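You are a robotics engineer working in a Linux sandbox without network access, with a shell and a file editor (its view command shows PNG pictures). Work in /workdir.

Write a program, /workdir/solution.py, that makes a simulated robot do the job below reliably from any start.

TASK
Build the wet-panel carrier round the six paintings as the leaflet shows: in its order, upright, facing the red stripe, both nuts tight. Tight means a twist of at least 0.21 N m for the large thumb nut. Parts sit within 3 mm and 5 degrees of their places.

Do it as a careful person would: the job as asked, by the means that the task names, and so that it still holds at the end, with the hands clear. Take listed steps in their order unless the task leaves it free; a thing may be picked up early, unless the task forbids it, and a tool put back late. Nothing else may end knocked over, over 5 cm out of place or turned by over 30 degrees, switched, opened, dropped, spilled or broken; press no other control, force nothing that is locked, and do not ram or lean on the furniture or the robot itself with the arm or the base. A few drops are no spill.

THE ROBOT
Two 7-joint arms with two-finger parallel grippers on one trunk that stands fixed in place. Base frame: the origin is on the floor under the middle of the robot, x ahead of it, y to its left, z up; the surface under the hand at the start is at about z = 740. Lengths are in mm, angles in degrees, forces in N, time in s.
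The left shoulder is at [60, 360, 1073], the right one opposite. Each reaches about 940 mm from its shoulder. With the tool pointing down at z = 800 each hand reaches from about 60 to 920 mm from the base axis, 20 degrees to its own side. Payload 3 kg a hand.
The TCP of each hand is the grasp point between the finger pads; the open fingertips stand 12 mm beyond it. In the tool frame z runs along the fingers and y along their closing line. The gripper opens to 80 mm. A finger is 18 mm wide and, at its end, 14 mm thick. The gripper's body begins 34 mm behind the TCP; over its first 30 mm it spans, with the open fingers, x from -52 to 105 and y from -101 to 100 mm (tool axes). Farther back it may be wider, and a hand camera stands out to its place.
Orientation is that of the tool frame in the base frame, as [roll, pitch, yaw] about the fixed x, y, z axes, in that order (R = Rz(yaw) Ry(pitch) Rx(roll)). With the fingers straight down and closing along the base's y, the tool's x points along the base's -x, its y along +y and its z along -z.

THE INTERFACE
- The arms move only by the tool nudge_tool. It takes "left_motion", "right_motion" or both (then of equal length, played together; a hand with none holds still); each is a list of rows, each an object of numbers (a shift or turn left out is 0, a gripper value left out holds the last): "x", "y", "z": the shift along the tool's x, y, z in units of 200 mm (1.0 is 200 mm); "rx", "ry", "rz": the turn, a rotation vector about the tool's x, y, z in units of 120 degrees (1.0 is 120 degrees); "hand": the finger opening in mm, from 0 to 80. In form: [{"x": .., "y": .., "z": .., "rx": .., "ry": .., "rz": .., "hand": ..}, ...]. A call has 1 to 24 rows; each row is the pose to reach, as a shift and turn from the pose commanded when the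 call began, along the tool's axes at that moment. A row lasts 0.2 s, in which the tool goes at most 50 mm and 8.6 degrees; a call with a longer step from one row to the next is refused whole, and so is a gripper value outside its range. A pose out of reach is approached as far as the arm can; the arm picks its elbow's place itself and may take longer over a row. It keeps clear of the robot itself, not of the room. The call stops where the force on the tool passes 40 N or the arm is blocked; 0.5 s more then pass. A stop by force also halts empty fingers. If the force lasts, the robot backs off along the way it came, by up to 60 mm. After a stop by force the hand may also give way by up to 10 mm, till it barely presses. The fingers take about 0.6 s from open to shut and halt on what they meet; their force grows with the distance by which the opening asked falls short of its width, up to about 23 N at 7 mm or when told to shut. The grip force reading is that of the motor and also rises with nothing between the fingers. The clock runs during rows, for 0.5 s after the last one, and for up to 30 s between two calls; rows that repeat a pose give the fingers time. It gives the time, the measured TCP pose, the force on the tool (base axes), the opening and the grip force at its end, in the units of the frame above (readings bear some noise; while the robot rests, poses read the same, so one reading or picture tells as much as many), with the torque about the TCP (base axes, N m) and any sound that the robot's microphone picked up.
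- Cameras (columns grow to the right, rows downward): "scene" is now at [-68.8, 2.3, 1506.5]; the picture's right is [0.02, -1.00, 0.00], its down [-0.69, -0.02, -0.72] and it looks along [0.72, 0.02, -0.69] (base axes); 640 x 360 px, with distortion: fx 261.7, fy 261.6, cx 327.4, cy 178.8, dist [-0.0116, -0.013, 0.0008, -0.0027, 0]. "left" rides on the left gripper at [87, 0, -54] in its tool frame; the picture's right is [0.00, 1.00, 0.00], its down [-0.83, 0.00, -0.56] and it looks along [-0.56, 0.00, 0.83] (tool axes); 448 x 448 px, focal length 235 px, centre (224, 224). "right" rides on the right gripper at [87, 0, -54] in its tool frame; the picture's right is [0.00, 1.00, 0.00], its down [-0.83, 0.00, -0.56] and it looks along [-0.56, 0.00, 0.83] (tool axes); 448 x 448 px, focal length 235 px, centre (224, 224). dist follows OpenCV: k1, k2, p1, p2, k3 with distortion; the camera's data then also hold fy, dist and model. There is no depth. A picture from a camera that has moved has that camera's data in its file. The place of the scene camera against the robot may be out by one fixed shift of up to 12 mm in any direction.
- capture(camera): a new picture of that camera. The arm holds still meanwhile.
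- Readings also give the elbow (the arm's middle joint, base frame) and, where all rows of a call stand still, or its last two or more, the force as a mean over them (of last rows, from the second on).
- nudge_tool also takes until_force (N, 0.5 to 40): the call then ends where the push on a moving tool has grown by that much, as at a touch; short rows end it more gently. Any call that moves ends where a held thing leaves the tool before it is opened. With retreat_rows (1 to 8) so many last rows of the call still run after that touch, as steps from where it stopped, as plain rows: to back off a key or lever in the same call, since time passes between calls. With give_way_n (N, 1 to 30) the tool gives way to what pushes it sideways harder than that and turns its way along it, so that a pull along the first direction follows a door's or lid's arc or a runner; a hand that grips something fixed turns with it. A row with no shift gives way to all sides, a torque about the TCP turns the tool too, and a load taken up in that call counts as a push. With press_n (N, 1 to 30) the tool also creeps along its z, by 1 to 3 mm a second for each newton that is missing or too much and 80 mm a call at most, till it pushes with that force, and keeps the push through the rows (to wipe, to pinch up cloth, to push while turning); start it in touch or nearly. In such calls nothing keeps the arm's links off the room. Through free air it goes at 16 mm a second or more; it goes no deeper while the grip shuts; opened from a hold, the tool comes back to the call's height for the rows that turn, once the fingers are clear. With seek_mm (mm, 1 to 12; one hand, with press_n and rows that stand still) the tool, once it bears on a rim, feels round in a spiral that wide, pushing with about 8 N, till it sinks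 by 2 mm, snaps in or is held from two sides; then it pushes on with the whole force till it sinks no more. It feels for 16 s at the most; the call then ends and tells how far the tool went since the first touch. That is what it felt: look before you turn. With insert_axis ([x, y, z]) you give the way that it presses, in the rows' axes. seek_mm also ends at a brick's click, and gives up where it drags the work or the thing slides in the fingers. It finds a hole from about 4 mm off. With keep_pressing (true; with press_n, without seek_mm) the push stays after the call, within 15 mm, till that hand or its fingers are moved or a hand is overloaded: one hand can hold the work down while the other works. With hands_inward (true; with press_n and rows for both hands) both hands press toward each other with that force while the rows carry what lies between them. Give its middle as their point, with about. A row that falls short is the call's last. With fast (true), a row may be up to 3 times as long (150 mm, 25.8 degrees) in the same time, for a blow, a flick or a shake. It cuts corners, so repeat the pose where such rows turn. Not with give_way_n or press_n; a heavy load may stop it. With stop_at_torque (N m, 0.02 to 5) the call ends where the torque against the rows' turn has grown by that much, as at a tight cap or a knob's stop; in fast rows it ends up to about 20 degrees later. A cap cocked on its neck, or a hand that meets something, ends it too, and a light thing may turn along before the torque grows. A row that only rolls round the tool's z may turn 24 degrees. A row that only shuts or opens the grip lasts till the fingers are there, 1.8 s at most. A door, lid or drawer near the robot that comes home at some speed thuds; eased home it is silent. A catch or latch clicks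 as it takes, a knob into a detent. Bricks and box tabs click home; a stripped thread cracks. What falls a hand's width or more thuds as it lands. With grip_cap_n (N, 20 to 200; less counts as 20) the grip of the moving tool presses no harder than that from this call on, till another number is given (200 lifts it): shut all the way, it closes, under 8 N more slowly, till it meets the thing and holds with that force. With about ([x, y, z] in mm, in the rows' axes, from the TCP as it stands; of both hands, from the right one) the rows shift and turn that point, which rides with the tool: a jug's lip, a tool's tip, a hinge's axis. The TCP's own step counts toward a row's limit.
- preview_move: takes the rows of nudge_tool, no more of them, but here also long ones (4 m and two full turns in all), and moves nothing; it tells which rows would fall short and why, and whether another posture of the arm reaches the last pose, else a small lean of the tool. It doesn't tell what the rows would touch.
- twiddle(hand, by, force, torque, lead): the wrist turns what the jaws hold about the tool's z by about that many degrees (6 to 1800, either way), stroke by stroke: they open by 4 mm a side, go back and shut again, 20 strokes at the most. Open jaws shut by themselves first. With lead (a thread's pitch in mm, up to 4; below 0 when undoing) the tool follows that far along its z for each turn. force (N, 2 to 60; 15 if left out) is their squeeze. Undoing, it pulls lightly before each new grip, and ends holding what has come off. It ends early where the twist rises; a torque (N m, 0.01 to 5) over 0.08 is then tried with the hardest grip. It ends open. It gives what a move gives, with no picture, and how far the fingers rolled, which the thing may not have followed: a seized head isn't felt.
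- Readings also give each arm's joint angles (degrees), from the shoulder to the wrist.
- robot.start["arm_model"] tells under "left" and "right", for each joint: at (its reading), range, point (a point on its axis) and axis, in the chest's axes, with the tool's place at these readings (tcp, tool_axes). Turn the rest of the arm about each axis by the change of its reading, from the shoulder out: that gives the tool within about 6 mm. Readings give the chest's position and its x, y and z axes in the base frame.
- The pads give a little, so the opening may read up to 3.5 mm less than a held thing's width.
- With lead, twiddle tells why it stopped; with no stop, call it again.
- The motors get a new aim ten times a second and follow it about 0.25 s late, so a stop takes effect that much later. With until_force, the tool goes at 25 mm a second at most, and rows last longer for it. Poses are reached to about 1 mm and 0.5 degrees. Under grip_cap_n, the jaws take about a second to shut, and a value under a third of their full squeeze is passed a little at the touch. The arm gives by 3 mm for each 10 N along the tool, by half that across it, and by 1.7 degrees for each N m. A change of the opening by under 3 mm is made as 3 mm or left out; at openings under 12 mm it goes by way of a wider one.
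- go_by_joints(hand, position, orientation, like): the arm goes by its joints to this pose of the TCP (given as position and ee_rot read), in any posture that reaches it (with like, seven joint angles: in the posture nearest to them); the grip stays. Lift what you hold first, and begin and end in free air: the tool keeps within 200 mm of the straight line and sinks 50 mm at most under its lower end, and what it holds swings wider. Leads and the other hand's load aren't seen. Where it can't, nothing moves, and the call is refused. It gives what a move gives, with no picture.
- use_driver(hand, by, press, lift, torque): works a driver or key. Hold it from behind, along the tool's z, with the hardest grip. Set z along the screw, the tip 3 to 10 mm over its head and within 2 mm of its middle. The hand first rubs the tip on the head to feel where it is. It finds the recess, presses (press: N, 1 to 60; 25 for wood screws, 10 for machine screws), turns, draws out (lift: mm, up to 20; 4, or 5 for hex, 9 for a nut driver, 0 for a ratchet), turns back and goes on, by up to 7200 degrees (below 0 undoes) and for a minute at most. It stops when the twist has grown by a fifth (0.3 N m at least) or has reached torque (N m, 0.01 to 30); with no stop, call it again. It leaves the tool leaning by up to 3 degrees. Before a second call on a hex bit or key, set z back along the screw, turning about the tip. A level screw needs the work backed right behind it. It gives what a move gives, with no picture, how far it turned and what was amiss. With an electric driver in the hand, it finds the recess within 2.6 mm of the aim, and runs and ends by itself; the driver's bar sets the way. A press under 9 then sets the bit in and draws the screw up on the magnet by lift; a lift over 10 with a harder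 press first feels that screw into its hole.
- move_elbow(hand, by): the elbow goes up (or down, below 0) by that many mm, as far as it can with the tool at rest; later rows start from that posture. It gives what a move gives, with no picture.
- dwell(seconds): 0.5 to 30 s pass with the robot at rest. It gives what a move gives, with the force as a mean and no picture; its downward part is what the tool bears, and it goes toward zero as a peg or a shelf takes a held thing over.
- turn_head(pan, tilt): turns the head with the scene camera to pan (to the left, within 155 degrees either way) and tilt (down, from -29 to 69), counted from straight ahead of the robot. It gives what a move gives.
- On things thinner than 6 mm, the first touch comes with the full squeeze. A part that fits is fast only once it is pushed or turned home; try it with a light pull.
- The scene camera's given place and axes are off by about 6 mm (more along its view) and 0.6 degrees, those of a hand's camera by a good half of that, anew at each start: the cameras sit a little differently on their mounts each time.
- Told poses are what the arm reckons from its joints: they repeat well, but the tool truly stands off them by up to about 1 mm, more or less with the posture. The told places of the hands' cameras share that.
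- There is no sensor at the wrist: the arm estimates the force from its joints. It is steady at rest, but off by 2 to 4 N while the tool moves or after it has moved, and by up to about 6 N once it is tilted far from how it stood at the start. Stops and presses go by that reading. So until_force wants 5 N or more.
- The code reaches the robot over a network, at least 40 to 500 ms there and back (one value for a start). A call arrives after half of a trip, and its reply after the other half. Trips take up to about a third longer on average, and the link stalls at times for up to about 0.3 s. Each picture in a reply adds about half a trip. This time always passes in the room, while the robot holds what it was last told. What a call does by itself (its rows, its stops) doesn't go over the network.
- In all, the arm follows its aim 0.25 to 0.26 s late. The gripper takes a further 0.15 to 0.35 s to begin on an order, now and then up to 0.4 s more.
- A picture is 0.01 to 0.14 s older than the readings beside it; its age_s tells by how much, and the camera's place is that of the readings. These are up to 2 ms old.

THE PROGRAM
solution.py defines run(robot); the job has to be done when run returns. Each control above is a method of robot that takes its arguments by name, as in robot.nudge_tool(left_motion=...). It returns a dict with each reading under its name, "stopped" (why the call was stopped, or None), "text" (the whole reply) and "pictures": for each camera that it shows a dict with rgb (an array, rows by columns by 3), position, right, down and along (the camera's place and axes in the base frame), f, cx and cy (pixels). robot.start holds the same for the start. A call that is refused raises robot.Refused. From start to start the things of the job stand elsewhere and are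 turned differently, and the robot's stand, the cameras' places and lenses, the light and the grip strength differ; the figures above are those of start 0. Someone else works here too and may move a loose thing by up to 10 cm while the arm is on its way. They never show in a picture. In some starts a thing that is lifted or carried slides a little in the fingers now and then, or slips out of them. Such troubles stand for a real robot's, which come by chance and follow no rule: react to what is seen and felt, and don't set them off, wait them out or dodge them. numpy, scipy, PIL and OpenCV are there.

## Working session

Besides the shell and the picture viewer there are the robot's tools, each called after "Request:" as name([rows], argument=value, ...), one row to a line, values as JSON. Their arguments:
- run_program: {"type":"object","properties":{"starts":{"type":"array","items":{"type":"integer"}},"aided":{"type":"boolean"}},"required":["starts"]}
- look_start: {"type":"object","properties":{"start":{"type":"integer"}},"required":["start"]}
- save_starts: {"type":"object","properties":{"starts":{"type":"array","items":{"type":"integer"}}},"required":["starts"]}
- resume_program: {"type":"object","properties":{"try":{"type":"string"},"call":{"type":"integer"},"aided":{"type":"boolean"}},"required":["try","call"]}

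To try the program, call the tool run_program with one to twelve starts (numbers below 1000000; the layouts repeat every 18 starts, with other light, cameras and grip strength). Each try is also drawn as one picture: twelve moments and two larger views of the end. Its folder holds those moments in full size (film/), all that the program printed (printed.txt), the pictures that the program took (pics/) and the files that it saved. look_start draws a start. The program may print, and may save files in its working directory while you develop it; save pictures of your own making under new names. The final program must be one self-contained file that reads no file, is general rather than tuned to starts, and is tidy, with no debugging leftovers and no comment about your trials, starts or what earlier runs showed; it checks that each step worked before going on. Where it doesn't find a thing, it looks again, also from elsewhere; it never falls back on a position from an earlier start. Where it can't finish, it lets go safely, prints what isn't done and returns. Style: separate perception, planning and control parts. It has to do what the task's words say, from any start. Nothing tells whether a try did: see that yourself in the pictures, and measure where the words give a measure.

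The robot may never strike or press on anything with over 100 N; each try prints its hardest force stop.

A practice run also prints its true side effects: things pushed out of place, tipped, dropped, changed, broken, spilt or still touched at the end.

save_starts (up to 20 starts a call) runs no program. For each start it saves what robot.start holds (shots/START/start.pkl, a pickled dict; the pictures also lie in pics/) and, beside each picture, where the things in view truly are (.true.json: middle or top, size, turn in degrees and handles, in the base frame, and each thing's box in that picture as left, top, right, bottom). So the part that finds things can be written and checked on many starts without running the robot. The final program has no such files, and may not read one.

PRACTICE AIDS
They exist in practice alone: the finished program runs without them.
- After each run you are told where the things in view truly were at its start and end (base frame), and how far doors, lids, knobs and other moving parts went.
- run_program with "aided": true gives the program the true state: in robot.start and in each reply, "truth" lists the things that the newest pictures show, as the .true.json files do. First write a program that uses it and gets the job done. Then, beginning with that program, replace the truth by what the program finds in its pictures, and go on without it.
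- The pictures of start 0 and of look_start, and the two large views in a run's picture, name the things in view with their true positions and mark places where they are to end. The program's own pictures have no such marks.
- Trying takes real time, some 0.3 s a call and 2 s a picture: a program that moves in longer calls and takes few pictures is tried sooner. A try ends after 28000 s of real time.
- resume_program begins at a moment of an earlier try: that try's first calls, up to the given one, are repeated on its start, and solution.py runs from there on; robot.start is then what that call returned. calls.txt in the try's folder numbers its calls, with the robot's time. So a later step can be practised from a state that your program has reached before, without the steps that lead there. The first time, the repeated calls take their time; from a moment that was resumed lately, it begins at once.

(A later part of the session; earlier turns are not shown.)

```bash
cd /workdir; cat src/g_bench.py
```

```text
# =====================================================================================
# Perception: keeping track while the hands work
# =====================================================================================

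# A way in which a held part may have slid: how far down, how far round that to search, and how much better it has to
# fit to be believed. A panel is seen edge-on, so that its slides are easily mistaken.
Slide = namedtuple("Slide", "sunk spans doubt", defaults=(0, (0,) * 6, 0.0))
STILL, SHIFTED, TURNING = Slide(), Slide(0, (12, 0, 0, 0, 0, 0), 0.03), (9, 0, 9, 0, 12, 0)
SLIDES = {None: [STILL, *(Slide(sunk, doubt=0.04) for sunk in range(3, 22, 3)), Slide(0, TURNING, 0.12), Slide(10, TURNING, 0.12)],
          "guard": [STILL, Slide(0, TURNING, 0.35)],
          "painting": [STILL, *(Slide(sunk, doubt=0.15) for sunk in range(4, 29, 3)), Slide(0, TURNING, 0.25), Slide(12, TURNING, 0.25)]}
SLIDES["bar"] = SLIDES[None] + [SHIFTED]
SLIDES["handle"] = SLIDES["bar"] + [Slide(0, (2, 0, 0, 20, 0, 0), 0.08)]


class Bench:
    """What is known of the things on the table, and the looks that keep it true."""

    # Poses of the left hand to look over the table from: x, y, z, yaw and lean. The right hand's mirror them.
    TOURS = (((470, 480, 1080, 0, -15), (700, 540, 1080, -60, -15), (720, 270, 1080, -80, -15),
              (470, 140, 1080, -20, -15), (640, 140, 1080, 70, -15), (600, 230, 1110, -15, 15)),
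             ((560, 600, 1060, -45, -10), (760, 420, 1060, -130, -15), (560, 300, 1060, 0, -25),
              (660, 150, 1060, -40, -12), (480, 200, 1060, -75, -15), (620, 330, 1060, 90, -15)))
    # How far the six values of a pose may be off: for a part in its holder, in the fingers, and on the floor.
    PLAY = {"wall": (0.3, 0.5, 0, 0, 0, 0.3), "guard": (3, 0.4, 0, 1.5, 0, 0.4), "painting": (3, 0.4, 0, 1.5, 0, 0.4)}
    HELD = {"wall": (2, 0.4, 2, 0.7, 2, 0.6), "guard": (0.15, 0.3, 0.2, 0.5, 0.2, 0.5), "painting": (1.2, 0.2, 1, 0.5, 0.8, 0.5),
            "bar": (1, 0.3, 1, 0.5, 1, 0.3), "handle": (1, 0.3, 1, 0.5, 1, 0.3), "nut": (0.3, 0.1, 0.5, 0.1, 1, 0)}
    SEATED_WALL = (0.4, 0.3, 0.1, 0.1, 0.3, 0.1)

    def __init__(self, arms):
        self.arms, self.parts, self.area = arms, [], None
        self.doubted = set()

    @property
    def floor(self):
        return floor_of(self.parts)

    def room(self, hand, *without):
        return Room(hand, [part for part in self.parts if part not in without], self.arms.tools, self.arms.gaps)

    def park(self, hand):
        if np.abs(self.arms.tools[hand] - PARK[hand]).max() > 3:
            self.arms.travel(self.room(hand), PARK[hand])

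    def tour(self, poses):
        views = []
        for hand in HANDS:
            self.park(other(hand))
            for x, y, z, yaw, lean in poses:
                self.arms.travel(self.room(hand), tool_pose(x, y * SIDE[hand], z, yaw * SIDE[hand], lean), 80)
                views.append(self.arms.picture(hand))
        return views

    def survey(self):
        """Looks over the whole table, and once more from elsewhere if something isn't found."""
        views = []
        for poses in self.TOURS:
            views += self.tour(poses)
            if self.parts:
                missing = [part.name for part in follow_up(views, self.parts)]
            else:
                parts, missing = first_scene(views)
                if not missing:
                    self.parts, self.area = parts, table_area(views, parts)
            note("survey", missing, self)  #dbg
            if not missing:
                return
        raise Missing("can't make out the " + ", ".join(missing))

    def sight(self, hand, part, shift=6.0, turn=3.0):
        """Fits a part from just above it. Trouble if it isn't where it was; less will do once a survey has borne it out."""
        views, base = [self.arms.picture(hand)], part.base
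        before = base.pose, part.pose
        if part.kind in LONG:
            search_along(views, self.parts, part)
        else:
            search(views, self.parts, base, sliding(base, shift, turn), (1, 1, 1, 1, 1, 0.6))
        freedoms = {base: sliding(base)}
        if part is not base:
            search(views, self.parts, part, np.multiply(self.PLAY[part.kind], (2, 0, 0, 2.7, 0, 0)), (0.7, 1, 1, 0.4, 1, 1))
            freedoms[part] = self.PLAY[part.kind]
        refine(views, self.parts, freedoms)
        note("sight", part, before, views, self)  #dbg
        if support(views, self.parts, part)[0] < (0.35 if part in self.doubted else 0.53 if part is base else 0.6):
            base.pose, part.pose = before
            self.doubted.add(part)
            raise Missing(f"the {part.name} isn't where it was")
        self.doubted.discard(part)
        return views

    def check_along(self, hand, part):
        """Trouble if a long part between the fingers has been moved along its length, which they can't feel."""
        pose = part.pose
        search_along([self.arms.picture(hand)], self.parts, part)
        shift, part.pose = np.linalg.norm((part.pose - pose)[:2, 3]), pose
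        note("along", part, shift)  #dbg
        if shift > 7:
            raise Trouble(f"the {part.name} has been moved")

    def check_loose(self, views):
        """Trouble if a small part that the views should show well has gone."""
        for part in loose(self.parts):
            pose = part.pose
            if support(views, self.parts, part)[1] > 10:
                search(views, self.parts, part, sliding(part, 5, 2), (1, 1, 1, 1, 1, 1))
                share, part.pose = support(views, self.parts, part)[0], pose
                note("loose", part, share)  #dbg
                if share < 0.2:
                    raise Missing(f"the {part.name} has been moved")

    def fit_held(self, hand, part, gripped, slides=None):
        """Fits a part in the fingers, where it was gripped or has slid to since. Returns the views."""
        views, answers = [self.arms.picture(hand)], []
        down, usual = -self.arms.tools[hand][2, :3], support(views, self.parts, part)[1]
        for sunk, spans, doubt in slides or SLIDES.get(part.kind, SLIDES[None]):
            part.pose = frame(*sunk * down) @ gripped
            for _ in range(2 * any(spans)):
                search(views, self.parts, part, spans, (1.5 if spans[2] else 0.4, 1, 1.5, 1, 0.8, 1))
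            start = part.pose
            refine(views, self.parts, {part: self.HELD[part.kind]}, tolerances=(2.5, 1.5, 1.0))
            share, amount = support(views, self.parts, part)
            answers.append((share * amount / max(amount, 0.8 * usual, 1) - doubt, start, part.pose))
        share, part.pose, _ = max(answers, key=lambda answer: answer[0])
        note("held", part, gripped, answers, self)  #dbg
        if share < 0.2:
            raise Trouble(f"the {part.name} doesn't show in the fingers")
        return views

    def fit_over(self, views, part, base):
        """Fits a held part together with the thing that it is to go on, so that the camera's errors cancel."""
        freedoms = {part: self.HELD[part.kind], base: sliding(base, 1.5, 0.7), views[0]: VIEW_SLACK}
        freedoms.update({wall: self.SEATED_WALL for wall in of_kind(self.parts, "wall") if wall.parent is base})
        before = part.pose, base.pose  #dbg
        refine(views, self.parts, freedoms, tolerances=(2.5, 1.5, 1.0, 0.7))
        note("over", part, base, before, views, self)  #dbg

    def check_floor(self, views, shift=5.0, turn=2.0):
        """Finds the floor in a hand's views. Trouble if it isn't near where it was."""
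        floor, pose = self.floor, self.floor.pose
        search(views, self.parts, floor, sliding(floor, shift, turn), (0.8, 0.8, 1, 1, 1, 0.4))
        refine(views, self.parts, {floor: sliding(floor, 2, 1)})
        share = support(views, self.parts, *moving_parts(self.parts, [floor]))[0]
        note("floor", floor, pose, share)  #dbg
        if share < 0.35:
            floor.pose = pose
            raise Missing("the floor isn't where it was")

    def seat_miss(self, hand, part, seat):
        """How far above its seat a part stands that has been let go, in mm at its higher end; infinite if not there."""
        views = [self.arms.picture(hand)]
        self.check_floor(views, 2.5, 1.0)
        answers = []
        for height in (0, 10, 30):
            part.pose = raised(seat, height)
            if height:
                search(views, self.parts, part, (1.2, 0, 10, 0, 4, 0), (0.6, 1, 1, 1, 1, 1))
            refine(views, self.parts, {part: (0.5, 0.4, 1.5, 0.3, 0.8, 0.3 * (part.kind != "nut"))}, tolerances=(1.5, 1.0))
            answers.append((support(views, self.parts, part)[0] - 0.1 * (height > 0), part.pose))
        share, pose = max(answers, key=lambda answer: answer[0])
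        note("seat", part, seat, answers)  #dbg
        part.pose = seat
        ends = apply(pose, box_corners(np.array(part.shape.bounds) * [1, 1, 0]))
        return ends[:, 2].max() - seat[2, 3] if share > 0.3 else np.inf

    def fit_nut(self, hand, nut):
        """Finds the floor again, which turning drags a little, and how high a nut stands on its rod."""
        views = [self.arms.picture(hand)]
        self.check_floor(views)
        search(views, self.parts, nut, (0, 0, 4, 0, 0, 0), (1, 1, 0.4, 1, 1, 1))
        refine(views, self.parts, {nut: (0, 0, 2, 0, 0, 0), self.floor: sliding(self.floor, 1, 0.5)})
        note("nutfit", nut, views, self)  #dbg
        if support(views, self.parts, nut)[0] < 0.3:
            raise Trouble("a nut isn't on its rod")

    def mouth(self, seat):
        """A panel's pose with its lower edge in the mouths of its grooves, as the two walls really stand."""
        walls = [wall for wall in of_kind(self.parts, "wall") if wall.parent is self.floor]
        ends = [apply(wall.pose, (8 - GROOVE_DEPTH, seat[1, 3] * np.sign(wall.pose[0, 0]), WALL_HEIGHT)) for wall in walls]
        line = (ends[1] - ends[0]) * np.sign((ends[1] - ends[0])[0] * seat[0, 0])
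        return self.floor.pose @ frame(*np.mean(ends, 0), np.degrees(np.arctan2(line[1], line[0])))
```

```bash
cd /workdir; cat src/h_job.py
```

```text
# =====================================================================================
# The job
# =====================================================================================

class Job:
    """Works through the leaflet. After trouble it puts back what it holds and tries again, if need be after a new look round."""

    ATTEMPTS, TRIES_OF_A_STEP = 25, 6

    def __init__(self, robot):
        self.arms = Arms(robot)
        self.bench = Bench(self.arms)
        self.homes, self.tight, self.prepared = {}, set(), False
        self.origin = self.gripped = None

    @property
    def parts(self):
        return self.bench.parts

    def run(self):
        for hand in HANDS:
            self.arms.move(hand, raised(self.arms.tools[hand], max(1080 - self.arms.tools[hand][2, 3], 0)), PARK[hand])
        failures, failed_looks, unsure = Counter(), 0, True
        for _ in range(self.ATTEMPTS):
            try:
                if unsure:
                    failed_looks += 1
                    self.bench.survey()
                    failed_looks = 0
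                self.prepare()
                self.assemble()
                self.fasten()
                break
            except (Trouble, self.arms.robot.Refused) as trouble:
                print("Trouble:", trouble)
                note("trouble", trouble)  #dbg
                self.withdraw()
                step = sum(part.base.kind == "floor" for part in self.parts)
                failures[step] += 1
                unsure = isinstance(trouble, Missing) or failed_looks > 0 or failures[step] % 2 == 0
                if failed_looks > 1 or failures[step] == self.TRIES_OF_A_STEP:
                    break
        for hand in HANDS:
            self.bench.park(hand)

    def undone(self):
        if not self.parts:
            return ["all steps"]
        return [left[0].name for left, _ in open_steps(self.parts)] + ["tightening the nuts"] * (len(self.tight) < 2)

    # ---- taking and letting go

    def reach(self, hand, pose, gap=None):
        self.bench.park(other(hand))
        self.arms.travel(self.bench.room(hand), pose, gap)

    def close_on(self, hand, part, grip, kind):
        """Comes over a part, looks, and shuts the fingers on it. grip is the tool's pose in the part's frame."""
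        arms, handling = self.arms, HANDLING[kind]
        self.reach(hand, backed(part.world() @ grip), handling.opening)
        self.bench.check_loose(self.bench.sight(hand, part))
        goal = upright(part.world()) @ grip
        if self.bench.room(hand, part).spare(goal, handling.opening) < 0:
            raise Trouble(f"there is no room to take the {part.name}")
        for pose, force in ((goal @ frame(z=-25), 14.0), (goal, 9.0)):
            if arms.feel(hand, pose, force) and np.linalg.norm(arms.tools[hand][:3, 3] - pose[:3, 3]) > 2:
                raise Missing(f"the fingers met something at the {part.name}")
        arms.grip(hand, 0)
        if not self.holds(hand, kind):
            raise Missing(f"the fingers missed the {part.name}")
        if kind in LONG:
            self.bench.check_along(hand, part)
        part.pose = upright(part.pose)

    def holds(self, hand, kind):
        width = HANDLING[kind].width
        return max(width - 4, 1.2) < self.arms.gaps[hand] < width + 3

    def take(self, choice):
        hand, part, arms = choice.hand, choice.part, self.arms
        self.close_on(hand, part, choice.grip.pose, part.kind)
        self.origin = (part.parent, part.pose)
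        self.hold(hand, part, choice.grip.pose)
        stuck = arms.feel(hand, raised(arms.aims[hand], HANDLING[part.kind].lift), 14.0)
        self.refit(hand, part)
        if stuck:
            raise Trouble(f"the {part.name} doesn't come free")
        slide = to_twist(part.pose @ choice.grip.pose)
        if part.kind in SMALL and (slide[2] > 4 or abs(slide[4]) > 7):
            raise Trouble(f"the {part.name} has slid toward the fingertips")

    def hold(self, hand, part, grip):
        part.parent, part.pose = hand, inverse(grip)
        self.gripped = part.pose

    def refit(self, hand, part, base=None, slides=None):
        """Looks at the held part and, if given, at what lies under it. Returns the views."""
        if not self.holds(hand, part.kind):
            raise Trouble(f"the {part.name} has slipped out")
        views = self.bench.fit_held(hand, part, self.gripped, slides)
        self.gripped = part.pose
        if base is self.bench.floor:
            self.bench.check_floor(views)
        if base is not None:
            self.bench.fit_over(views, part, base)
        return views

    def let_go(self, hand, part, parent, pose):
        """Opens the fingers on a part that now belongs at a pose on its parent, and draws the hand out."""
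        arms = self.arms
        arms.grip(hand, HANDLING[part.kind].release)
        part.parent, part.pose = parent, pose
        if parent is self.bench.floor:
            arms.move(hand, raised(arms.aims[hand], max(TABLE + 175 - arms.aims[hand][2, 3], 40)), step=15.0)
        else:
            self.back_off(hand)

    def back_off(self, hand):
        start = self.arms.aims[hand]
        self.arms.move(hand, start @ frame(z=-25), backed(start), step=15.0)

    def over(self, part, base, pose, height, aside=(0, 0)):
        """The tool's pose that holds a part at a height over a pose on a base, or on the table if the base is None."""
        return (base.world() if base else np.eye(4)) @ frame(*aside, height) @ pose @ inverse(part.pose)

    def height_over(self, part, base, pose):
        return (self.arms.tools[part.parent] - self.over(part, base, pose, 0))[2, 3]

    def lower_onto(self, hand, part, base, pose, height, tolerance):
        """Lowers a part from a height to a pose on a base, with a fresh look and a slightly different aim at each try."""
        arms, foot = self.arms, (0, 0, part.shape.bounds[0][2])
        for aside in ((0, 0), (0, 0), (0.7, 0.7), (-0.7, -0.7), (0.7, -0.7), (-0.7, 0.7)):
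            arms.move(hand, self.over(part, base, pose, height + 3), step=10.0)
            self.refit(hand, part, base)
            if base is self.bench.floor and self.bench.room(hand, part).spare(self.over(part, base, pose, 0)) < 0:
                raise Trouble(f"the {part.name} has turned too far in the fingers")
            arms.settle(hand, self.over(part, base, pose, height, aside), apply(part.pose, foot), tolerance, 5)
            arms.press_down(hand, self.height_over(part, base, pose) + 0.5, 7.0, 2.0)
            self.refit(hand, part, base)
            left = part.world(arms.tools)[2, 3] - (base.world() @ pose if base else pose)[2, 3]
            note("lowered", part, left, tilt_of(part.world(arms.tools)))  #dbg
            if left < 2.5 and tilt_of(part.world(arms.tools)) < 2.5:
                return
            arms.move(hand, raised(arms.aims[hand], height + 6 - left), step=5.0)
        raise Trouble(f"the {part.name} doesn't go in")

    def set_down(self, hand, part, base, pose):
        """Puts the held part on the table, or back in its holder."""
        height = HANDLING[part.kind].lift - 3
        self.reach(hand, self.over(part, base, pose, height + 15))
        self.refit(hand, part, base)
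        self.lower_onto(hand, part, base, pose, height, 0.4 if base else 2.0)
        self.let_go(hand, part, base, pose)

    def withdraw(self):
        """After trouble: frees the hands, puts back what they hold and lifts them clear."""
        arms = self.arms
        for hand in HANDS:
            for part in [part for part in self.parts if part.parent == hand]:
                if self.holds(hand, part.kind):
                    try:
                        self.lift_clear(hand)
                        self.set_down(hand, part, *self.origin)
                    except (Trouble, arms.robot.Refused) as trouble:
                        print("Trouble:", trouble)
                        if part.held and self.holds(hand, part.kind):
                            arms.feel(hand, raised(arms.aims[hand], TABLE - arms.aims[hand][2, 3]), 8.0)
                part.parent, part.pose = self.origin
            arms.grip(hand, min(arms.gaps[hand] + 10, 80))
            self.lift_clear(hand)

    def lift_clear(self, hand):
        """Raises a hand straight up till it and its load are clear of everything."""
        room, start = self.bench.room(hand), self.arms.aims[hand]
        height = next((height for height in range(0, 200, 10) if room.spare(raised(start, height)) > 15), 200)
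        if height:
            self.arms.feel(hand, raised(start, height), 20.0, 8.0)

    # ---- bringing things within reach

    def prepare(self):
        for rack in of_kind(self.parts, "rack"):
            self.homes.setdefault(rack, rack.pose)
        for _ in range(4):
            if self.prepared and feasible(self.parts) or next(open_steps(self.parts), None) is None:
                return
            chores = preparation(self.parts, self.bench.area)
            note("plan", chores)  #dbg
            if chores is None:
                raise Trouble("no way is found to bring all parts within reach")
            for part, goal in chores:
                {"floor": self.drag_floor, "rack": self.drag_rack}.get(part.kind, self.put_aside)(part, goal)
            self.prepared = True

    def put_aside(self, part, spot):
        choice = choose(self.parts, part, [spot, spot @ frame(yaw=180)])
        if choice.hand is None:
            raise Trouble(f"the {part.name} can't be put aside")
        self.take(choice)
        self.set_down(choice.hand, part, None, choice.seat)
        self.bench.sight(choice.hand, part)

    def drag_floor(self, floor, site):
        """Draws the floor to its site by its rods, stroke by stroke."""
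        arms = self.arms
        for _ in range(12):
            stroke = next_stroke(self.parts, floor.pose, site)
            if stroke is None or site_miss(floor.pose, site).max() < 7:
                return
            hand = stroke.hand
            self.close_on(hand, floor, stroke.grip, "floor")
            start = arms.aims[hand]
            arms.follow(hand, [raised(start, 1.5), frame(*stroke.shift) @ raised(start, 1.5)], step=5.0, until_force=20.0)
            moved = (arms.tools[hand][:3, 3] - start[:3, 3]) * [1, 1, 0]
            floor.pose = drawn(floor.pose, stroke.side, moved)[-1]
            arms.move(hand, frame(*moved) @ start)
            arms.grip(hand, HANDLING["floor"].release)
            self.back_off(hand)
            self.bench.sight(hand, floor, 10.0, 5.0)

    def drag_rack(self, rack, goal):
        """Draws a rack along its length by one of its paintings."""
        arms = self.arms
        shift = rack.pose[:3, 1] * ((goal[:3, 3] - rack.pose[:3, 3]) @ rack.pose[:3, 1])
        choice = min((choose(self.parts, part, [frame(*shift) @ part.world()], moved=rack)
                      for part in of_kind(self.parts, "painting") if part.parent is rack), key=lambda choice: choice.cost)
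        if choice.hand is None:
            raise Trouble("a rack can't be drawn nearer")
        hand = choice.hand
        self.close_on(hand, choice.part, choice.grip.pose, "painting")
        start = arms.aims[hand]
        arms.follow(hand, [frame(*shift) @ start], step=4.0, until_force=20.0)
        rack.pose = frame(*(arms.tools[hand][:3, 3] - start[:3, 3]) * [1, 1, 0]) @ rack.pose
        arms.grip(hand, HANDLING["painting"].opening)
        self.back_off(hand)
        self.bench.sight(hand, choice.part, 9.0, 5.0)

    def return_rack(self, rack):
        """Pushes a rack back to where it stood, by its last painting."""
        home, left = self.homes[rack], [part for part in self.parts if part.parent is rack]
        if len(left) == 1 and abs((home[:3, 3] - rack.pose[:3, 3]) @ rack.pose[:3, 1]) > 15:
            way_back = Solids(footprints(self.parts, rack, [home]))
            if way_back.gap_to(Solids.of_parts([part for part in self.parts if not part.rides_on(rack)])) > 5:
                self.drag_rack(rack, home)

    # ---- the leaflet's steps

    def assemble(self):
        seating = {"wall": self.seat_wall, "guard": self.seat_panel, "painting": self.seat_panel,
                   "bar": self.seat_on_rods, "handle": self.seat_on_rods, "nut": self.start_nut}
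        while True:
            left, places = next(open_steps(self.parts), ([], []))
            if not left:
                return
            if left[0].kind == "painting":
                self.return_rack(left[0].parent)
            choice = next_choice(self.parts, left, places)
            note("choice", choice, self)  #dbg
            if choice.hand is None:
                raise Trouble(f"the {choice.part.name} is out of reach")
            (self.take_guard if choice.part.kind == "guard" else self.take)(choice)
            seating[choice.part.kind](choice.hand, choice.part, choice.seat)

    def confirm(self, hand, part, seat):
        """Checks that a part that was let go sits on its seat. If that doesn't show, it is pressed home and felt."""
        arms, floor = self.arms, self.bench.floor
        miss = self.bench.seat_miss(hand, part, seat)
        note("confirm", part, miss, self)  #dbg
        if miss < 2.2:
            return
        top = HANDLE_HEIGHT - 2 if part.kind == "handle" else part.shape.bounds[1][2]
        aside = 30 * np.sign(apply(inverse(floor.pose @ seat), arms.tools[hand][:3, 3])[1]) * (part.kind == "wall")
        goal = tool_pose(*apply(floor.pose @ seat, (0, aside, top + 12)), yaw_of(arms.tools[hand] @ DOWN))
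        above = raised(goal, max(arms.aims[hand][2, 3] - goal[2, 3], 45))
        arms.move(hand, above, gap=0)
        arms.press_down(hand, above[2, 3] - goal[2, 3] + 1, 9.0, 3.0)
        proud = arms.tools[hand][2, 3] - goal[2, 3]
        note("pressed", part, proud)  #dbg
        arms.move(hand, above, step=15.0)
        if proud > 2.5:
            raise Trouble(f"the {part.name} isn't down on its seat")

    def seat_wall(self, hand, wall, seat):
        floor = self.bench.floor
        self.reach(hand, self.over(wall, floor, seat, 40))
        self.refit(hand, wall, floor)
        self.lower_onto(hand, wall, floor, seat, TENON + 2, 0.5)
        self.let_go(hand, wall, floor, seat)
        self.confirm(hand, wall, seat)

    def take_guard(self, choice):
        """In its rack a guard can be had only by a corner. It is stood on the table and taken again by its middle."""
        arms, hand, guard, middle = self.arms, choice.hand, choice.part, middle_grip(choice.grip)
        if choice.grip is middle:
            return self.take(choice)
        spot = perch(self.parts, self.bench.area, choice)
        note("perch", spot[:2, 3], yaw_of(spot))  #dbg
        if spot is None:
            raise Trouble("there is no room to stand the guard")
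        self.take(choice)
        self.reach(hand, raised(spot, 25) @ choice.grip.pose)
        self.bench.check_loose(self.refit(hand, guard))
        arms.press_down(hand, 26, 6.0, 2.0)
        arms.grip(hand, 13)
        guard.parent, guard.pose = self.origin = None, spot
        arms.move(hand, spot @ middle.pose, step=12.0, turn=4.0)
        arms.grip(hand, 0)
        self.hold(hand, guard, middle.pose)
        arms.move(hand, raised(arms.aims[hand], 15), step=10.0)
        self.refit(hand, guard, slides=[STILL, SHIFTED])

    def seat_panel(self, hand, panel, seat):
        floor = self.bench.floor
        self.reach(hand, self.over(panel, floor, seat, WALL_HEIGHT + 35, (0, -9 * np.sign(seat[1, 3]))))
        for _ in range(5):
            self.refit(hand, panel, floor)
            self.level(hand, panel, seat)
            if self.dip(hand, panel, seat):
                self.slide_down(hand, panel, seat)
                self.let_go(hand, panel, floor, seat)
                return self.confirm(hand, panel, seat)
            self.arms.move(hand, raised(self.arms.aims[hand], 45), step=6.0)
        raise Trouble(f"the {panel.name} doesn't enter its grooves")

    def level(self, hand, panel, seat):
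        """Rests a panel on the walls' tops beside its grooves. That sets it level and tells how low it hangs in the fingers."""
        arms = self.arms
        rest = self.bench.mouth(seat) @ frame(y=-9 * np.sign(seat[1, 3] * seat[0, 0]))
        arms.move(hand, raised(rest, 30) @ inverse(panel.pose), step=10.0)
        arms.press_down(hand, 42, 6.0, 2.0)
        pose = panel.world(arms.tools)
        note("level", panel, pose[2, 3] - rest[2, 3], self)  #dbg
        self.gripped = panel.pose = inverse(arms.tools[hand]) @ raised(pose, rest[2, 3] - pose[2, 3])
        arms.move(hand, raised(arms.aims[hand], 7), step=7.0)

    def dip(self, hand, panel, seat):
        """Dips a panel into its grooves, the corner under the camera first. True if it went in."""
        arms, bench = self.arms, self.bench
        near = np.sign(apply(inverse(panel.pose), CAMERA_MOUNT[:3, 3])[0])

        def goal(height, shift=0.0, tilt=0.0):
            corner = frame(near * (75 + shift), 0, height, pitch=near * tilt)
            return bench.mouth(seat) @ corner @ frame(-near * 75) @ inverse(panel.pose)

        arms.move(hand, goal(6, -2.3, 3.5), step=12.0)
        self.refit(hand, panel, bench.floor, [STILL])
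        corner = apply(panel.pose, (near * 75, 0, 0))
        arms.settle(hand, goal(2.5, -2.3, 3.5), corner, 0.35, 5)
        depth = 20 if panel.kind == "guard" else 9
        free = not arms.feel(hand, raised(arms.aims[hand], -8), 7.0, 1.5)
        free = free and arms.follow(hand, [goal(-5.5, 1.2, 3.5), goal(-5.5, 1.2), goal(-depth)], step=1.5, turn=0.7, until_force=7.0)
        self.refit(hand, panel, bench.floor)
        pushed = apply(panel.pose, (near * 75, 0, 0)) - corner
        note("dipped", panel, free, pushed)  #dbg
        return free and abs(pushed[0]) < 1.4 and abs(pushed[2]) < 3.5

    def slide_down(self, hand, panel, seat):
        """Lowers a panel in its grooves as far as the fingers fit."""
        arms, room = self.arms, self.bench.room(hand, panel)
        top = self.bench.mouth(seat) @ inverse(panel.pose)
        depth = next((depth for depth in range(int(WALL_HEIGHT), 50, -1)
                      if room.spare(raised(top, -depth), HANDLING[panel.kind].release) > 2.5), 50)
        for _ in range(3):
            if not arms.feel(hand, raised(top, -depth), 8.0):
                break
        note("slid", panel, depth, self.height_over(panel, self.bench.floor, seat))  #dbg
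        if arms.tools[hand][2, 3] > top[2, 3] - depth + 5:
            raise Trouble(f"the {panel.name} sticks in its grooves")

    def seat_on_rods(self, hand, part, seat):
        floor, above = self.bench.floor, ROD_TOP - seat[2, 3]
        beside = [self.over(part, floor, seat, above + 20, (0, aside)) for aside in (45, -45)]
        self.reach(hand, max(beside, key=lambda pose: reach_left(hand, pose)))
        self.refit(hand, part, floor)
        self.lower_onto(hand, part, floor, seat, above + (2.5 if part.kind == "handle" else 1.0), 0.4)
        self.let_go(hand, part, floor, seat)
        self.confirm(hand, part, seat)

    def start_nut(self, hand, nut, seat):
        """Sets a nut on its rod, down to where the thread takes it."""
        arms, floor = self.arms, self.bench.floor
        start = raised(seat, THREAD_START - NUT_SEAT)
        above = ROD_TOP - THREAD_START
        self.reach(hand, self.over(nut, floor, start, above + 25))
        for _ in range(3):
            arms.move(hand, self.over(nut, floor, start, above + 14), step=10.0)
            self.refit(hand, nut, floor)
            arms.settle(hand, self.over(nut, floor, start, above + 2.5), apply(nut.pose, (0, 0, 0)), 0.35, 5)
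            arms.press_down(hand, self.height_over(nut, floor, start) + 0.5, 6.0, 1.5)
            if self.height_over(nut, floor, start) > 3:
                arms.seek(hand)
            note("nut", self.height_over(nut, floor, start))  #dbg
            if self.height_over(nut, floor, start) < 3:
                return self.let_go(hand, nut, floor, start)
            arms.move(hand, raised(arms.aims[hand], 8), step=5.0)
        raise Trouble("a nut doesn't go on its rod")

    def fasten(self):
        """Runs both nuts down before either is tightened, so that the bar comes down level."""
        nuts = of_kind(self.parts, "nut")
        for nut in nuts + nuts[:1]:
            self.run_down(nut, NUT_SEAT + (2.2 if nut is nuts[0] and nut.pose[2, 3] > NUT_SEAT + 4 else 1.2))
        for nut in nuts + nuts[:1]:
            self.tighten(nut)

    def come_to(self, nut, height):
        """Brings the open hand round a nut, with its TCP at a height over the nut's foot.

        Returns the hand, and its pose as a function of a turn about the rod.
        """
        arms, bench = self.arms, self.bench
        side = np.sign(nut.pose[0, 3])
        _, hand, yaw = turning_choice(self.parts, side)
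        if np.linalg.norm((arms.tools[hand] - nut.world())[:2, 3]) > 10:
            self.reach(hand, bench.floor.pose @ tool_pose(side * ROD_X, 0, NUT_SEAT + 60, yaw), 40)
        arms.move(hand, bench.floor.pose @ tool_pose(side * ROD_X, 0, NUT_SEAT + 45, yaw), step=15.0, gap=40)
        bench.fit_nut(hand, nut)

        def pose(turn):
            return bench.floor.pose @ tool_pose(side * ROD_X, 0, nut.pose[2, 3] + height, yaw + turn)

        arms.move(hand, pose(0), step=10.0)
        return hand, pose

    def run_down(self, nut, height):
        for _ in range(6):
            before = nut.pose[2, 3]
            if before < height + 0.3:
                return
            hand, _ = self.come_to(nut, 20)
            stopped = self.arms.twiddle(hand, float(np.clip((nut.pose[2, 3] - height) * 360, 90, 900)))
            self.arms.move(hand, raised(self.arms.aims[hand], 22), step=15.0)
            self.bench.fit_nut(hand, nut)
            if nut.pose[2, 3] < NUT_SEAT + 2.5 and (stopped or before - nut.pose[2, 3] < 0.3):
                return
        raise Trouble("a nut doesn't run down")

    def tighten(self, nut):
        """Turns a nut with the hardest grip till it stands and the pads ride over its knurls, which makes the opening waver."""
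        arms, slips = self.arms, 0
        hand, pose = self.come_to(nut, 15)
        for stroke in range(16):
            if stroke % 4 == 3:
                hand, pose = self.come_to(nut, 15)
            arms.move(hand, pose(SWING), turn=8.0)
            gaps = [arms.grip(hand, 0)]
            for turn in (24, 15, 4, -5, -17, -25, -36, -SWING):
                arms.follow(hand, [pose(turn)], turn=4.0)
                gaps.append(arms.gaps[hand])
            note("stroke", gaps, arms.reply[hand + "_moment"], nut, self)  #dbg
            arms.grip(hand, 38)
            changes = np.diff(gaps)
            slips += min(changes[changes > 0].sum(), -changes[changes < 0].sum()) > 0.35
            if slips >= (2 if nut in self.tight else 3):
                arms.move(hand, pose(0), raised(pose(0), 45), turn=8.0)
                self.tight.add(nut)
                return
        raise Trouble("a nut doesn't get tight")


def run(robot):
    job = Job(robot)
    try:
        job.run()
    except (Trouble, robot.Refused) as trouble:
        print("Trouble:", trouble)
    undone = job.undone()
    print("Not done: " + ", ".join(undone) if undone else "The carrier is built and both nuts are tight.")
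```

```bash
cd /workdir; cat src/d_geometry.py src/f_control.py
```

```text
# =====================================================================================
# Planning: reach and clearance
# =====================================================================================

SIDE = {"left": 1.0, "right": -1.0}
DOWN = np.diag([-1.0, 1.0, -1.0, 1.0])


def tool_pose(x, y, z, yaw=0.0, lean=0.0):
    """A tool that points down. At yaw 0 its camera looks along x; a lean lowers the camera's side."""
    return frame(x, y, z, yaw, -lean) @ DOWN


PARK = {hand: tool_pose(330, 620 * SIDE[hand], 1100) for hand in HANDS}


def shoulder(hand):
    return np.array([60.0, 360.0 * SIDE[hand], 1073.0])


def swing_and_yaw(hand, pose):
    """The tool's lean as a rotation vector, and its yaw counted the way round that the wrist allows."""
    axis = np.cross(-Z, pose[:3, 2])
    swing = unit(axis + 1e-12) * np.degrees(np.arctan2(np.linalg.norm(axis), -pose[2, 2]))
    yaw = yaw_of(from_twist(np.r_[0, 0, 0, -swing]) @ pose @ DOWN)
    away = pose[:3, 3] - shoulder(hand)
    middle = np.degrees(np.arctan2(away[1], away[0])) - 45 * SIDE[hand]
    return swing, middle + wrap(yaw - middle)


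def forearm(hand, pose):
    """The wrist's middle and the way from it to the flange, with the elbow up."""
    along = pose[:3, 2]
    flange = pose[:3, 3] - 207 * along
    heading = unit((flange - shoulder(hand)) * [1, 1, 0]) - 0.45 * Z
    outward = unit(heading - (heading @ along) * along)
    return flange - 88 * outward, outward, unit(heading)


def reach_left(hand, pose):
    """How much is to spare at the nearest of the arm's limits, in mm; a degree of a joint counts as 3.

    A stretched arm rolls its tool farther than the wrist alone can, by swinging its elbow aside.
    """
    wrist, outward, heading = forearm(hand, pose)
    along = pose[:3, 2]
    stretch = np.linalg.norm(wrist - shoulder(hand))
    roll = np.degrees(np.arctan2(-pose[:3, 1] @ outward, -pose[:3, 0] @ outward))
    bend = np.degrees(np.arccos(heading @ along))
    beyond = abs(wrap(roll + 45 * SIDE[hand])) - 160
    rolling = min(max(stretch - 470, 0) / 6, 24) - beyond
    return min(719 - stretch - 1.5 * max(beyond, 0), stretch - 230, 3 * rolling, 3 * (bend - 12))


def blend(hand, start, end, share):
    """A pose on the straight way between two poses of a tool."""
    (swing0, yaw0), (swing1, yaw1) = swing_and_yaw(hand, start), swing_and_yaw(hand, end)
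    if np.linalg.norm(to_twist(inverse(start) @ end)[3:]) < 25:
        yaw1 = yaw0 + wrap(yaw1 - yaw0)
    place = start[:3, 3] + share * (end[:3, 3] - start[:3, 3])
    return from_twist(np.r_[place, swing0 + share * (swing1 - swing0)]) @ frame(yaw=yaw0 + share * (yaw1 - yaw0)) @ DOWN


def way(hand, poses, step, turn):
    """Poses along the given ones, at most a step and a turn apart; the first is left out."""
    result = []
    for start, end in zip(poses, poses[1:]):
        sample = np.abs(to_twist(inverse(start) @ blend(hand, start, end, 0.01))) * 100
        count = int(np.ceil(max(np.linalg.norm(sample[:3]) / step, np.linalg.norm(sample[3:]) / turn, 1e-3)))
        result += [blend(hand, start, end, (k + 1) / count) for k in range(count)]
    return result


class Linkage:
    """The joints of one arm."""

    def __init__(self, model, chest):
        self.at, self.limits = np.array(model["at"]), np.array(model["range"])
        self.points, self.axes = apply(chest, model["point"]), unit(np.array(model["axis"]) @ chest[:3, :3].T)
        tool = np.eye(4)
        tool[:3, :3], tool[:3, 3] = Rotation.from_matrix(np.transpose(model["tool_axes"])).as_matrix(), model["tcp"]
        self.tool = chest @ tool

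    def forward(self, angles):
        """The tool's pose at these joint angles, and its shift and turn for a degree of each joint."""
        turns = Rotation.from_rotvec(self.axes * (angles - self.at)[:, None], degrees=True).as_matrix()
        chain, points, axes = np.eye(4), [], []
        for turn, point, axis in zip(turns, self.points, self.axes):
            points.append(apply(chain, point))
            axes.append(chain[:3, :3] @ axis)
            chain = chain @ np.r_[np.c_[turn, point - turn @ point], [[0, 0, 0, 1]]]
        pose = chain @ self.tool
        return pose, np.c_[np.radians(np.cross(axes, pose[:3, 3] - np.array(points))), axes].T

    def easy_posture(self, hand, pose):
        """The joint angles for a pose, with the elbow as nearly above the line from shoulder to wrist as the roll allows."""
        angles = np.array([0.0, 10, 0, 115, 0, 55, 0])
        for goal in way(hand, [self.forward(angles)[0], pose], 150.0, 25.0) + [pose] * 4:
            self._approach(angles, goal, fixed=2)
        excess = angles[6] - np.clip(angles[6], self.limits[6, 0] + 1, self.limits[6, 1] - 1)
        for share in [1 / 8] * 8 + [0] * 3 if excess else []:
            angles[6] -= share * excess
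            self._approach(angles, pose, fixed=6)
        return np.clip(angles, *self.limits.T)

    def leeway(self, hand, pose):
        """How many degrees the joints keep from their limits, and the wrist from being straight, at any pose."""
        angles = self.easy_posture(hand, pose)
        if np.linalg.norm(to_twist(inverse(self.forward(angles)[0]) @ pose)) > 1:
            return -np.inf
        return min((angles - self.limits[:, 0]).min(), (self.limits[:, 1] - angles).min(), angles[5] - 10, angles[3] - 20)

    def _approach(self, angles, goal, fixed):
        now, rates = self.forward(angles)
        miss = np.r_[goal[:3, 3] - now[:3, 3], to_twist(goal @ inverse(now))[3:]]
        rates[:, fixed] = 0
        angles += np.linalg.solve(rates.T @ rates + 0.001 * np.eye(7), rates.T @ miss)


class Solids:
    """Boxes placed in the room."""

    def __init__(self, placed):
        placed = list(placed) or [(frame(z=-1000), np.zeros((1, 2, 3)))]
        self.middle = np.concatenate([apply(pose, boxes.mean(1)) for pose, boxes in placed])
        self.half = np.concatenate([(boxes[:, 1] - boxes[:, 0]) / 2 for _, boxes in placed])
        self.axes = np.concatenate([np.tile(pose[:3, :3].T, (len(boxes), 1, 1)) for pose, boxes in placed])

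    @classmethod
    def of_parts(cls, parts, tools=None):
        return cls((part.world(tools), part.shape.hull) for part in parts)

    def lowest(self):
        return (self.middle[:, 2] - (np.abs(self.axes[:, :, 2]) * self.half).sum(1)).min()

    def gap_to(self, other, enough=60.0):
        """The gap to other solids, never taken too large and no larger than enough; below 0 they overlap."""
        offset = other.middle[None] - self.middle[:, None]
        radii = np.linalg.norm(self.half, axis=1)[:, None] + np.linalg.norm(other.half, axis=1)
        i, j = np.nonzero(np.linalg.norm(offset, axis=2) < radii + enough)
        if not len(i):
            return enough
        mine, theirs = self.axes[i], other.axes[j]
        crossed = np.cross(mine[:, :, None], theirs[:, None]).reshape(-1, 9, 3)
        size = np.linalg.norm(crossed, axis=2, keepdims=True)
        tests = np.concatenate([mine, theirs, crossed / np.maximum(size, 1e-3)], axis=1)
        spans = [(np.abs(tests @ axes.transpose(0, 2, 1)) * half[:, None]).sum(2)
                 for axes, half in ((mine, self.half[i]), (theirs, other.half[j]))]
        apart = np.abs((tests * offset[i, j][:, None]).sum(2)) - spans[0] - spans[1]
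        apart[:, 6:][size[..., 0] < 1e-3] = -1e3
        return min(apart.max(1).min(), enough)


def arm_boxes(hand, pose):
    """The wrist and the forearm, roughly."""
    wrist = forearm(hand, pose)[0]
    line = wrist - shoulder(hand)
    length = np.clip(np.linalg.norm(line), 200, 718)
    ahead = (length ** 2 + 327 ** 2 - 393 ** 2) / (2 * length)
    rise = np.arctan2(line[2], np.hypot(*line[:2])) - np.arctan2(np.sqrt(327 ** 2 - ahead ** 2), length - ahead)
    link = frame(*wrist, np.degrees(np.arctan2(line[1], line[0])), -np.degrees(rise))
    return [(pose, np.array([[(-50, -50, -290), (50, 50, -215)]], float)),
            (link, np.array([[(-393, -70, -55), (55, 70, 55)]], float))]


def other(hand):
    return HANDS[1 - HANDS.index(hand)]


class Room:
    """What one hand, and what it holds, has to keep clear of."""

    def __init__(self, hand, parts, tools, gaps, front=None):
        """The table is taken to be endless, unless the x of its front edge is given."""
        self.hand, self.gap = hand, gaps[hand]
        self.load = [part for part in parts if part.holder == hand]
        self.things = Solids.of_parts([part for part in parts if part.holder is None])
        self.table = front and Solids([(frame(), np.array([[(front, -2000, 0), (2000, 2000, TABLE)]]))])
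        second, pose = other(hand), tools[other(hand)]
        self.neighbour = Solids([(pose, finger_boxes(gaps[second])), (pose, PALM_BOXES)] + arm_boxes(second, pose)
                                + [(part.world(tools), part.shape.hull) for part in parts if part.holder == second])

    def spare(self, pose, gap=None, loaded=True):
        """The room left at a pose from the things, from the other arm less a margin, and from the well-known table."""
        placed = [(pose, finger_boxes(self.gap if gap is None else gap)), (pose, PALM_BOXES)]
        placed += [(part.world({self.hand: pose}), part.shape.hull) for part in self.load if loaded]
        solids = Solids(placed + arm_boxes(self.hand, pose))
        height = solids.lowest() - TABLE
        table = min(10 * height, height + 10)
        if self.table and table < 60:
            table = max(table, solids.gap_to(self.table))
        return min(solids.gap_to(self.things), solids.gap_to(self.neighbour) - 10, table)

    def clear(self, poses, wanted):
        return all(self.spare(pose) >= wanted for pose in poses)

    def routes(self, start, goal, linkage, angles):
        """Ways to a goal over the top of things, the lowest first: a rise, a swing and a descent.

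        Each is given as the two poses aloft and the joint angles to swing to, or None for a straight swing.
        """
        near = min(self.spare(start) - 2, self.spare(goal) - 2, 15.0)
        for margin, by_joints in ((35.0, True), (25.0, False), (12.0, True), (5.0, False)):
            for height in np.arange(min(start[2, 3], goal[2, 3]), 1200, 40):
                first, last = self._aloft(start, height), self._aloft(goal, height)
                posture = linkage.easy_posture(self.hand, last) if by_joints else None
                if by_joints:
                    shares = np.linspace(0, 1, int(np.abs(posture - angles).max() / 4) + 3)
                    leaving = angles + linkage.easy_posture(self.hand, first) - linkage.easy_posture(self.hand, start)
                    swing = [linkage.forward(leaving + share * (posture - leaving))[0] for share in shares]
                else:
                    swing = way(self.hand, [first, last], 25.0, 10.0)
                ends = way(self.hand, [start, first], 15.0, 10.0) + way(self.hand, [goal, last], 15.0, 10.0)
                if self.clear(swing, margin) and self.clear(ends, min(near, margin)):
                    yield first, last, posture
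                    break

    def _aloft(self, pose, height):
        """The pose raised to a height and, if need be, drawn in toward the shoulder."""
        pose = raised(pose, max(height - pose[2, 3], 0))
        line = forearm(self.hand, pose)[0] - shoulder(self.hand)
        return frame(*(-unit(line * [1, 1, 0]) * 1.2 * max(np.linalg.norm(line) - 712, 0))) @ pose


def look_pose(target, distance, heading, elevation):
    """The tool pose from which its camera looks at a point, with that heading and from that angle above."""
    pose = tool_pose(0, 0, 0, heading, 55.8 - elevation)
    eye = pose @ CAMERA_MOUNT
    pose[:3, 3] = np.asarray(target) - distance * eye[:3, 2] - eye[:3, 3]
    return pose


def viewpoints(room, target, heading):
    """Tool poses from which the hand can look at a point with about that heading, the best first."""
    choices = itertools.product((0, -18, 18, -36, 36), enumerate((240, 290, 340)), enumerate((52, 65, 40, 78)))
    for off, (_, distance), (_, elevation) in sorted(choices, key=lambda c: abs(c[0]) / 20 + c[1][0] + c[2][0]):
        pose = look_pose(target, distance, heading + off, elevation)
        if reach_left(room.hand, pose) > 15 and pose[0, 3] > 280 and room.spare(pose, 80) > 45:
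            yield pose


# =====================================================================================
# Control
# =====================================================================================

class Trouble(Exception):
    """A step didn't go as planned."""


class Missing(Trouble):
    """A thing isn't where it was last seen."""


class Arms:
    """Moves the two hands and keeps their latest readings."""

    ROWS = 22

    def __init__(self, robot):
        self.robot = robot
        self.cameras = {name: Camera(name) for name in HANDS}
        chest = np.eye(4)
        chest[:3, :3], chest[:3, 3] = np.transpose(robot.start["chest axes"]), robot.start["chest position"]
        self.linkages = {hand: Linkage(robot.start["arm_model"][hand], chest) for hand in HANDS}
        self.aims = {}
        self._read(robot.start)

    def _read(self, reply):
        self.reply, self.stopped = reply, bool(reply.get("stopped"))
        self.tools = {hand: frame(*reply[hand + "_position"], *reply[hand + "_ee_rot"][::-1]) for hand in HANDS}
        self.gaps = {hand: reply[hand + "_finger_gap"] for hand in HANDS}
        self.angles = {hand: np.array(reply[hand + "_joint angles"], float) for hand in HANDS}
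        for hand, tool in self.tools.items():
            miss = to_twist(inverse(self.aims.get(hand, tool)) @ tool)
            if hand not in self.aims or np.linalg.norm(miss[:3]) > 3 or np.linalg.norm(miss[3:]) > 1:
                self.aims[hand] = tool

    def _nudge(self, hand, poses, gap=None, **options):
        rows = []
        for pose in poses:
            values = to_twist(inverse(self.aims[hand]) @ pose) / [200, 200, 200, 120, 120, 120]
            rows.append(dict(zip(("x", "y", "z", "rx", "ry", "rz"), map(float, values))))
            if gap is not None:
                rows[-1]["hand"] = float(gap)
        reply = self.robot.nudge_tool(**{hand + "_motion": rows}, **options)
        start, self.aims[hand] = self.aims[hand], poses[-1]
        self._read(reply)
        if self.stopped or "press_n" in options:
            self.aims[hand] = self.tools[hand]
        if self.stopped and "until_force" in options:
            line = poses[-1][:3, 3] - start[:3, 3]
            share = (self.tools[hand][:3, 3] - start[:3, 3]) @ line / max(line @ line, 1e-6)
            self.aims[hand] = blend(hand, start, poses[-1], np.clip(share, 0, 1))

    def follow(self, hand, poses, step=45.0, turn=7.5, gap=None, **options):
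        """Takes the tool through the poses. False if a stop ended the move."""
        rows = way(hand, [self.aims[hand]] + list(poses), step, turn)
        for first in range(0, len(rows), self.ROWS):
            if first and self.aims[hand] is not rows[first - 1]:
                raise Trouble(f"the {hand} hand fell short")
            self._nudge(hand, rows[first:first + self.ROWS], gap, **options)
            if self.stopped:
                return False
        return True

    def move(self, hand, *poses, **options):
        """A move through free air, which has to arrive."""
        if not self.follow(hand, poses, **options):
            raise Trouble(f"the {hand} hand was stopped on its way")
        if np.linalg.norm(self.tools[hand][:3, 3] - poses[-1][:3, 3]) > 6:
            raise Trouble(f"the {hand} hand fell short")

    def swing(self, hand, pose, posture):
        """A move by the joints. False if the robot refuses it."""
        angles = Rotation.from_matrix(pose[:3, :3]).as_euler("xyz", degrees=True)
        try:
            reply = self.robot.go_by_joints(hand=hand, position=pose[:3, 3].tolist(), orientation=angles.tolist(),
                                            like=posture.tolist())
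        except self.robot.Refused:
            return False
        self.aims[hand] = pose
        self._read(reply)
        if self.stopped:
            raise Trouble(f"the {hand} hand was stopped on its way")
        return True

    def travel(self, room, goal, gap=None):
        """Takes a hand to a pose anywhere in its reach."""
        hand = room.hand
        if room.spare(goal, gap) < 0:
            raise Trouble(f"there is no room for the {hand} hand")
        if np.abs(to_twist(inverse(self.aims[hand]) @ goal) / [8, 8, 8, 1, 1, 1]).max() < 12:
            if room.clear(way(hand, [self.aims[hand], goal], 15.0, 10.0), min(room.spare(goal) - 2, 15)):
                return self.move(hand, goal, gap=gap)
        for first, last, posture in room.routes(self.aims[hand], goal, self.linkages[hand], self.angles[hand]):
            if np.abs(first - self.aims[hand]).max() > 2:
                self.move(hand, first)
            if posture is None:
                self.move(hand, last)
            if posture is None or self.swing(hand, last, posture):
                return self.move(hand, goal, gap=gap)
        raise Trouble(f"the {hand} hand has no clear way")

    def feel(self, hand, pose, force=6.0, step=4.0):
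        """Moves gently toward a pose. True if the tool met something first."""
        return not self.follow(hand, [pose], step=step, turn=2.0, until_force=force)

    def settle(self, hand, pose, point=(0, 0, 0), tolerance=0.25, tries=8):
        """Brings a point of the tool over its goal. The joints land in small steps, so the aim is varied till one fits."""
        aim = pose
        for attempt in range(tries):
            self.move(hand, raised(aim, 1.2 * (attempt % 2)), step=15.0, turn=3.0)
            miss = (apply(self.tools[hand], point) - apply(pose, point)) * [1, 1, 0]
            if np.linalg.norm(miss) < tolerance:
                break
            aim = frame(*(-0.6 * miss)) @ aim
        self.aims[hand] = self.tools[hand]

    def press_down(self, hand, depth, force=8.0, step=1.5):
        """Lowers the tool by a depth, and follows where a chamfer leads it aside. Returns the depth left to go."""
        bottom = self.tools[hand][2, 3] - depth
        for _ in range(5):
            before = self.tools[hand][2, 3]
            if not self.feel(hand, raised(self.aims[hand], bottom - self.aims[hand][2, 3]), force, step):
                break
            if before - self.tools[hand][2, 3] < 0.7:
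                break
            aside = (self.tools[hand][:3, 3] - self.aims[hand][:3, 3]) * [1, 1, 0]
            self.follow(hand, [frame(*aside) @ self.aims[hand]])
        return self.tools[hand][2, 3] - bottom

    def seek(self, hand):
        """Feels round for a hole while pressing lightly."""
        self._nudge(hand, [self.aims[hand]] * 3, press_n=6.0, seek_mm=5.0)

    def twiddle(self, hand, angle):
        """Screws what lies between the fingers down by an angle. True if the twist rose first."""
        self._read(self.robot.twiddle(hand=hand, by=angle, force=10.0, lead=1.0))
        self.aims[hand] = self.tools[hand]
        return self.stopped

    def grip(self, hand, gap):
        self._nudge(hand, [self.aims[hand]], gap)
        return self.gaps[hand]

    def rest(self, seconds=0.5):
        self._read(self.robot.dwell(seconds=seconds))

    def picture(self, name):
        self.rest()
        picture = self.robot.capture(camera=name)["pictures"][name]
        return View(self.cameras[name], picture, self.tools, self.gaps)
```

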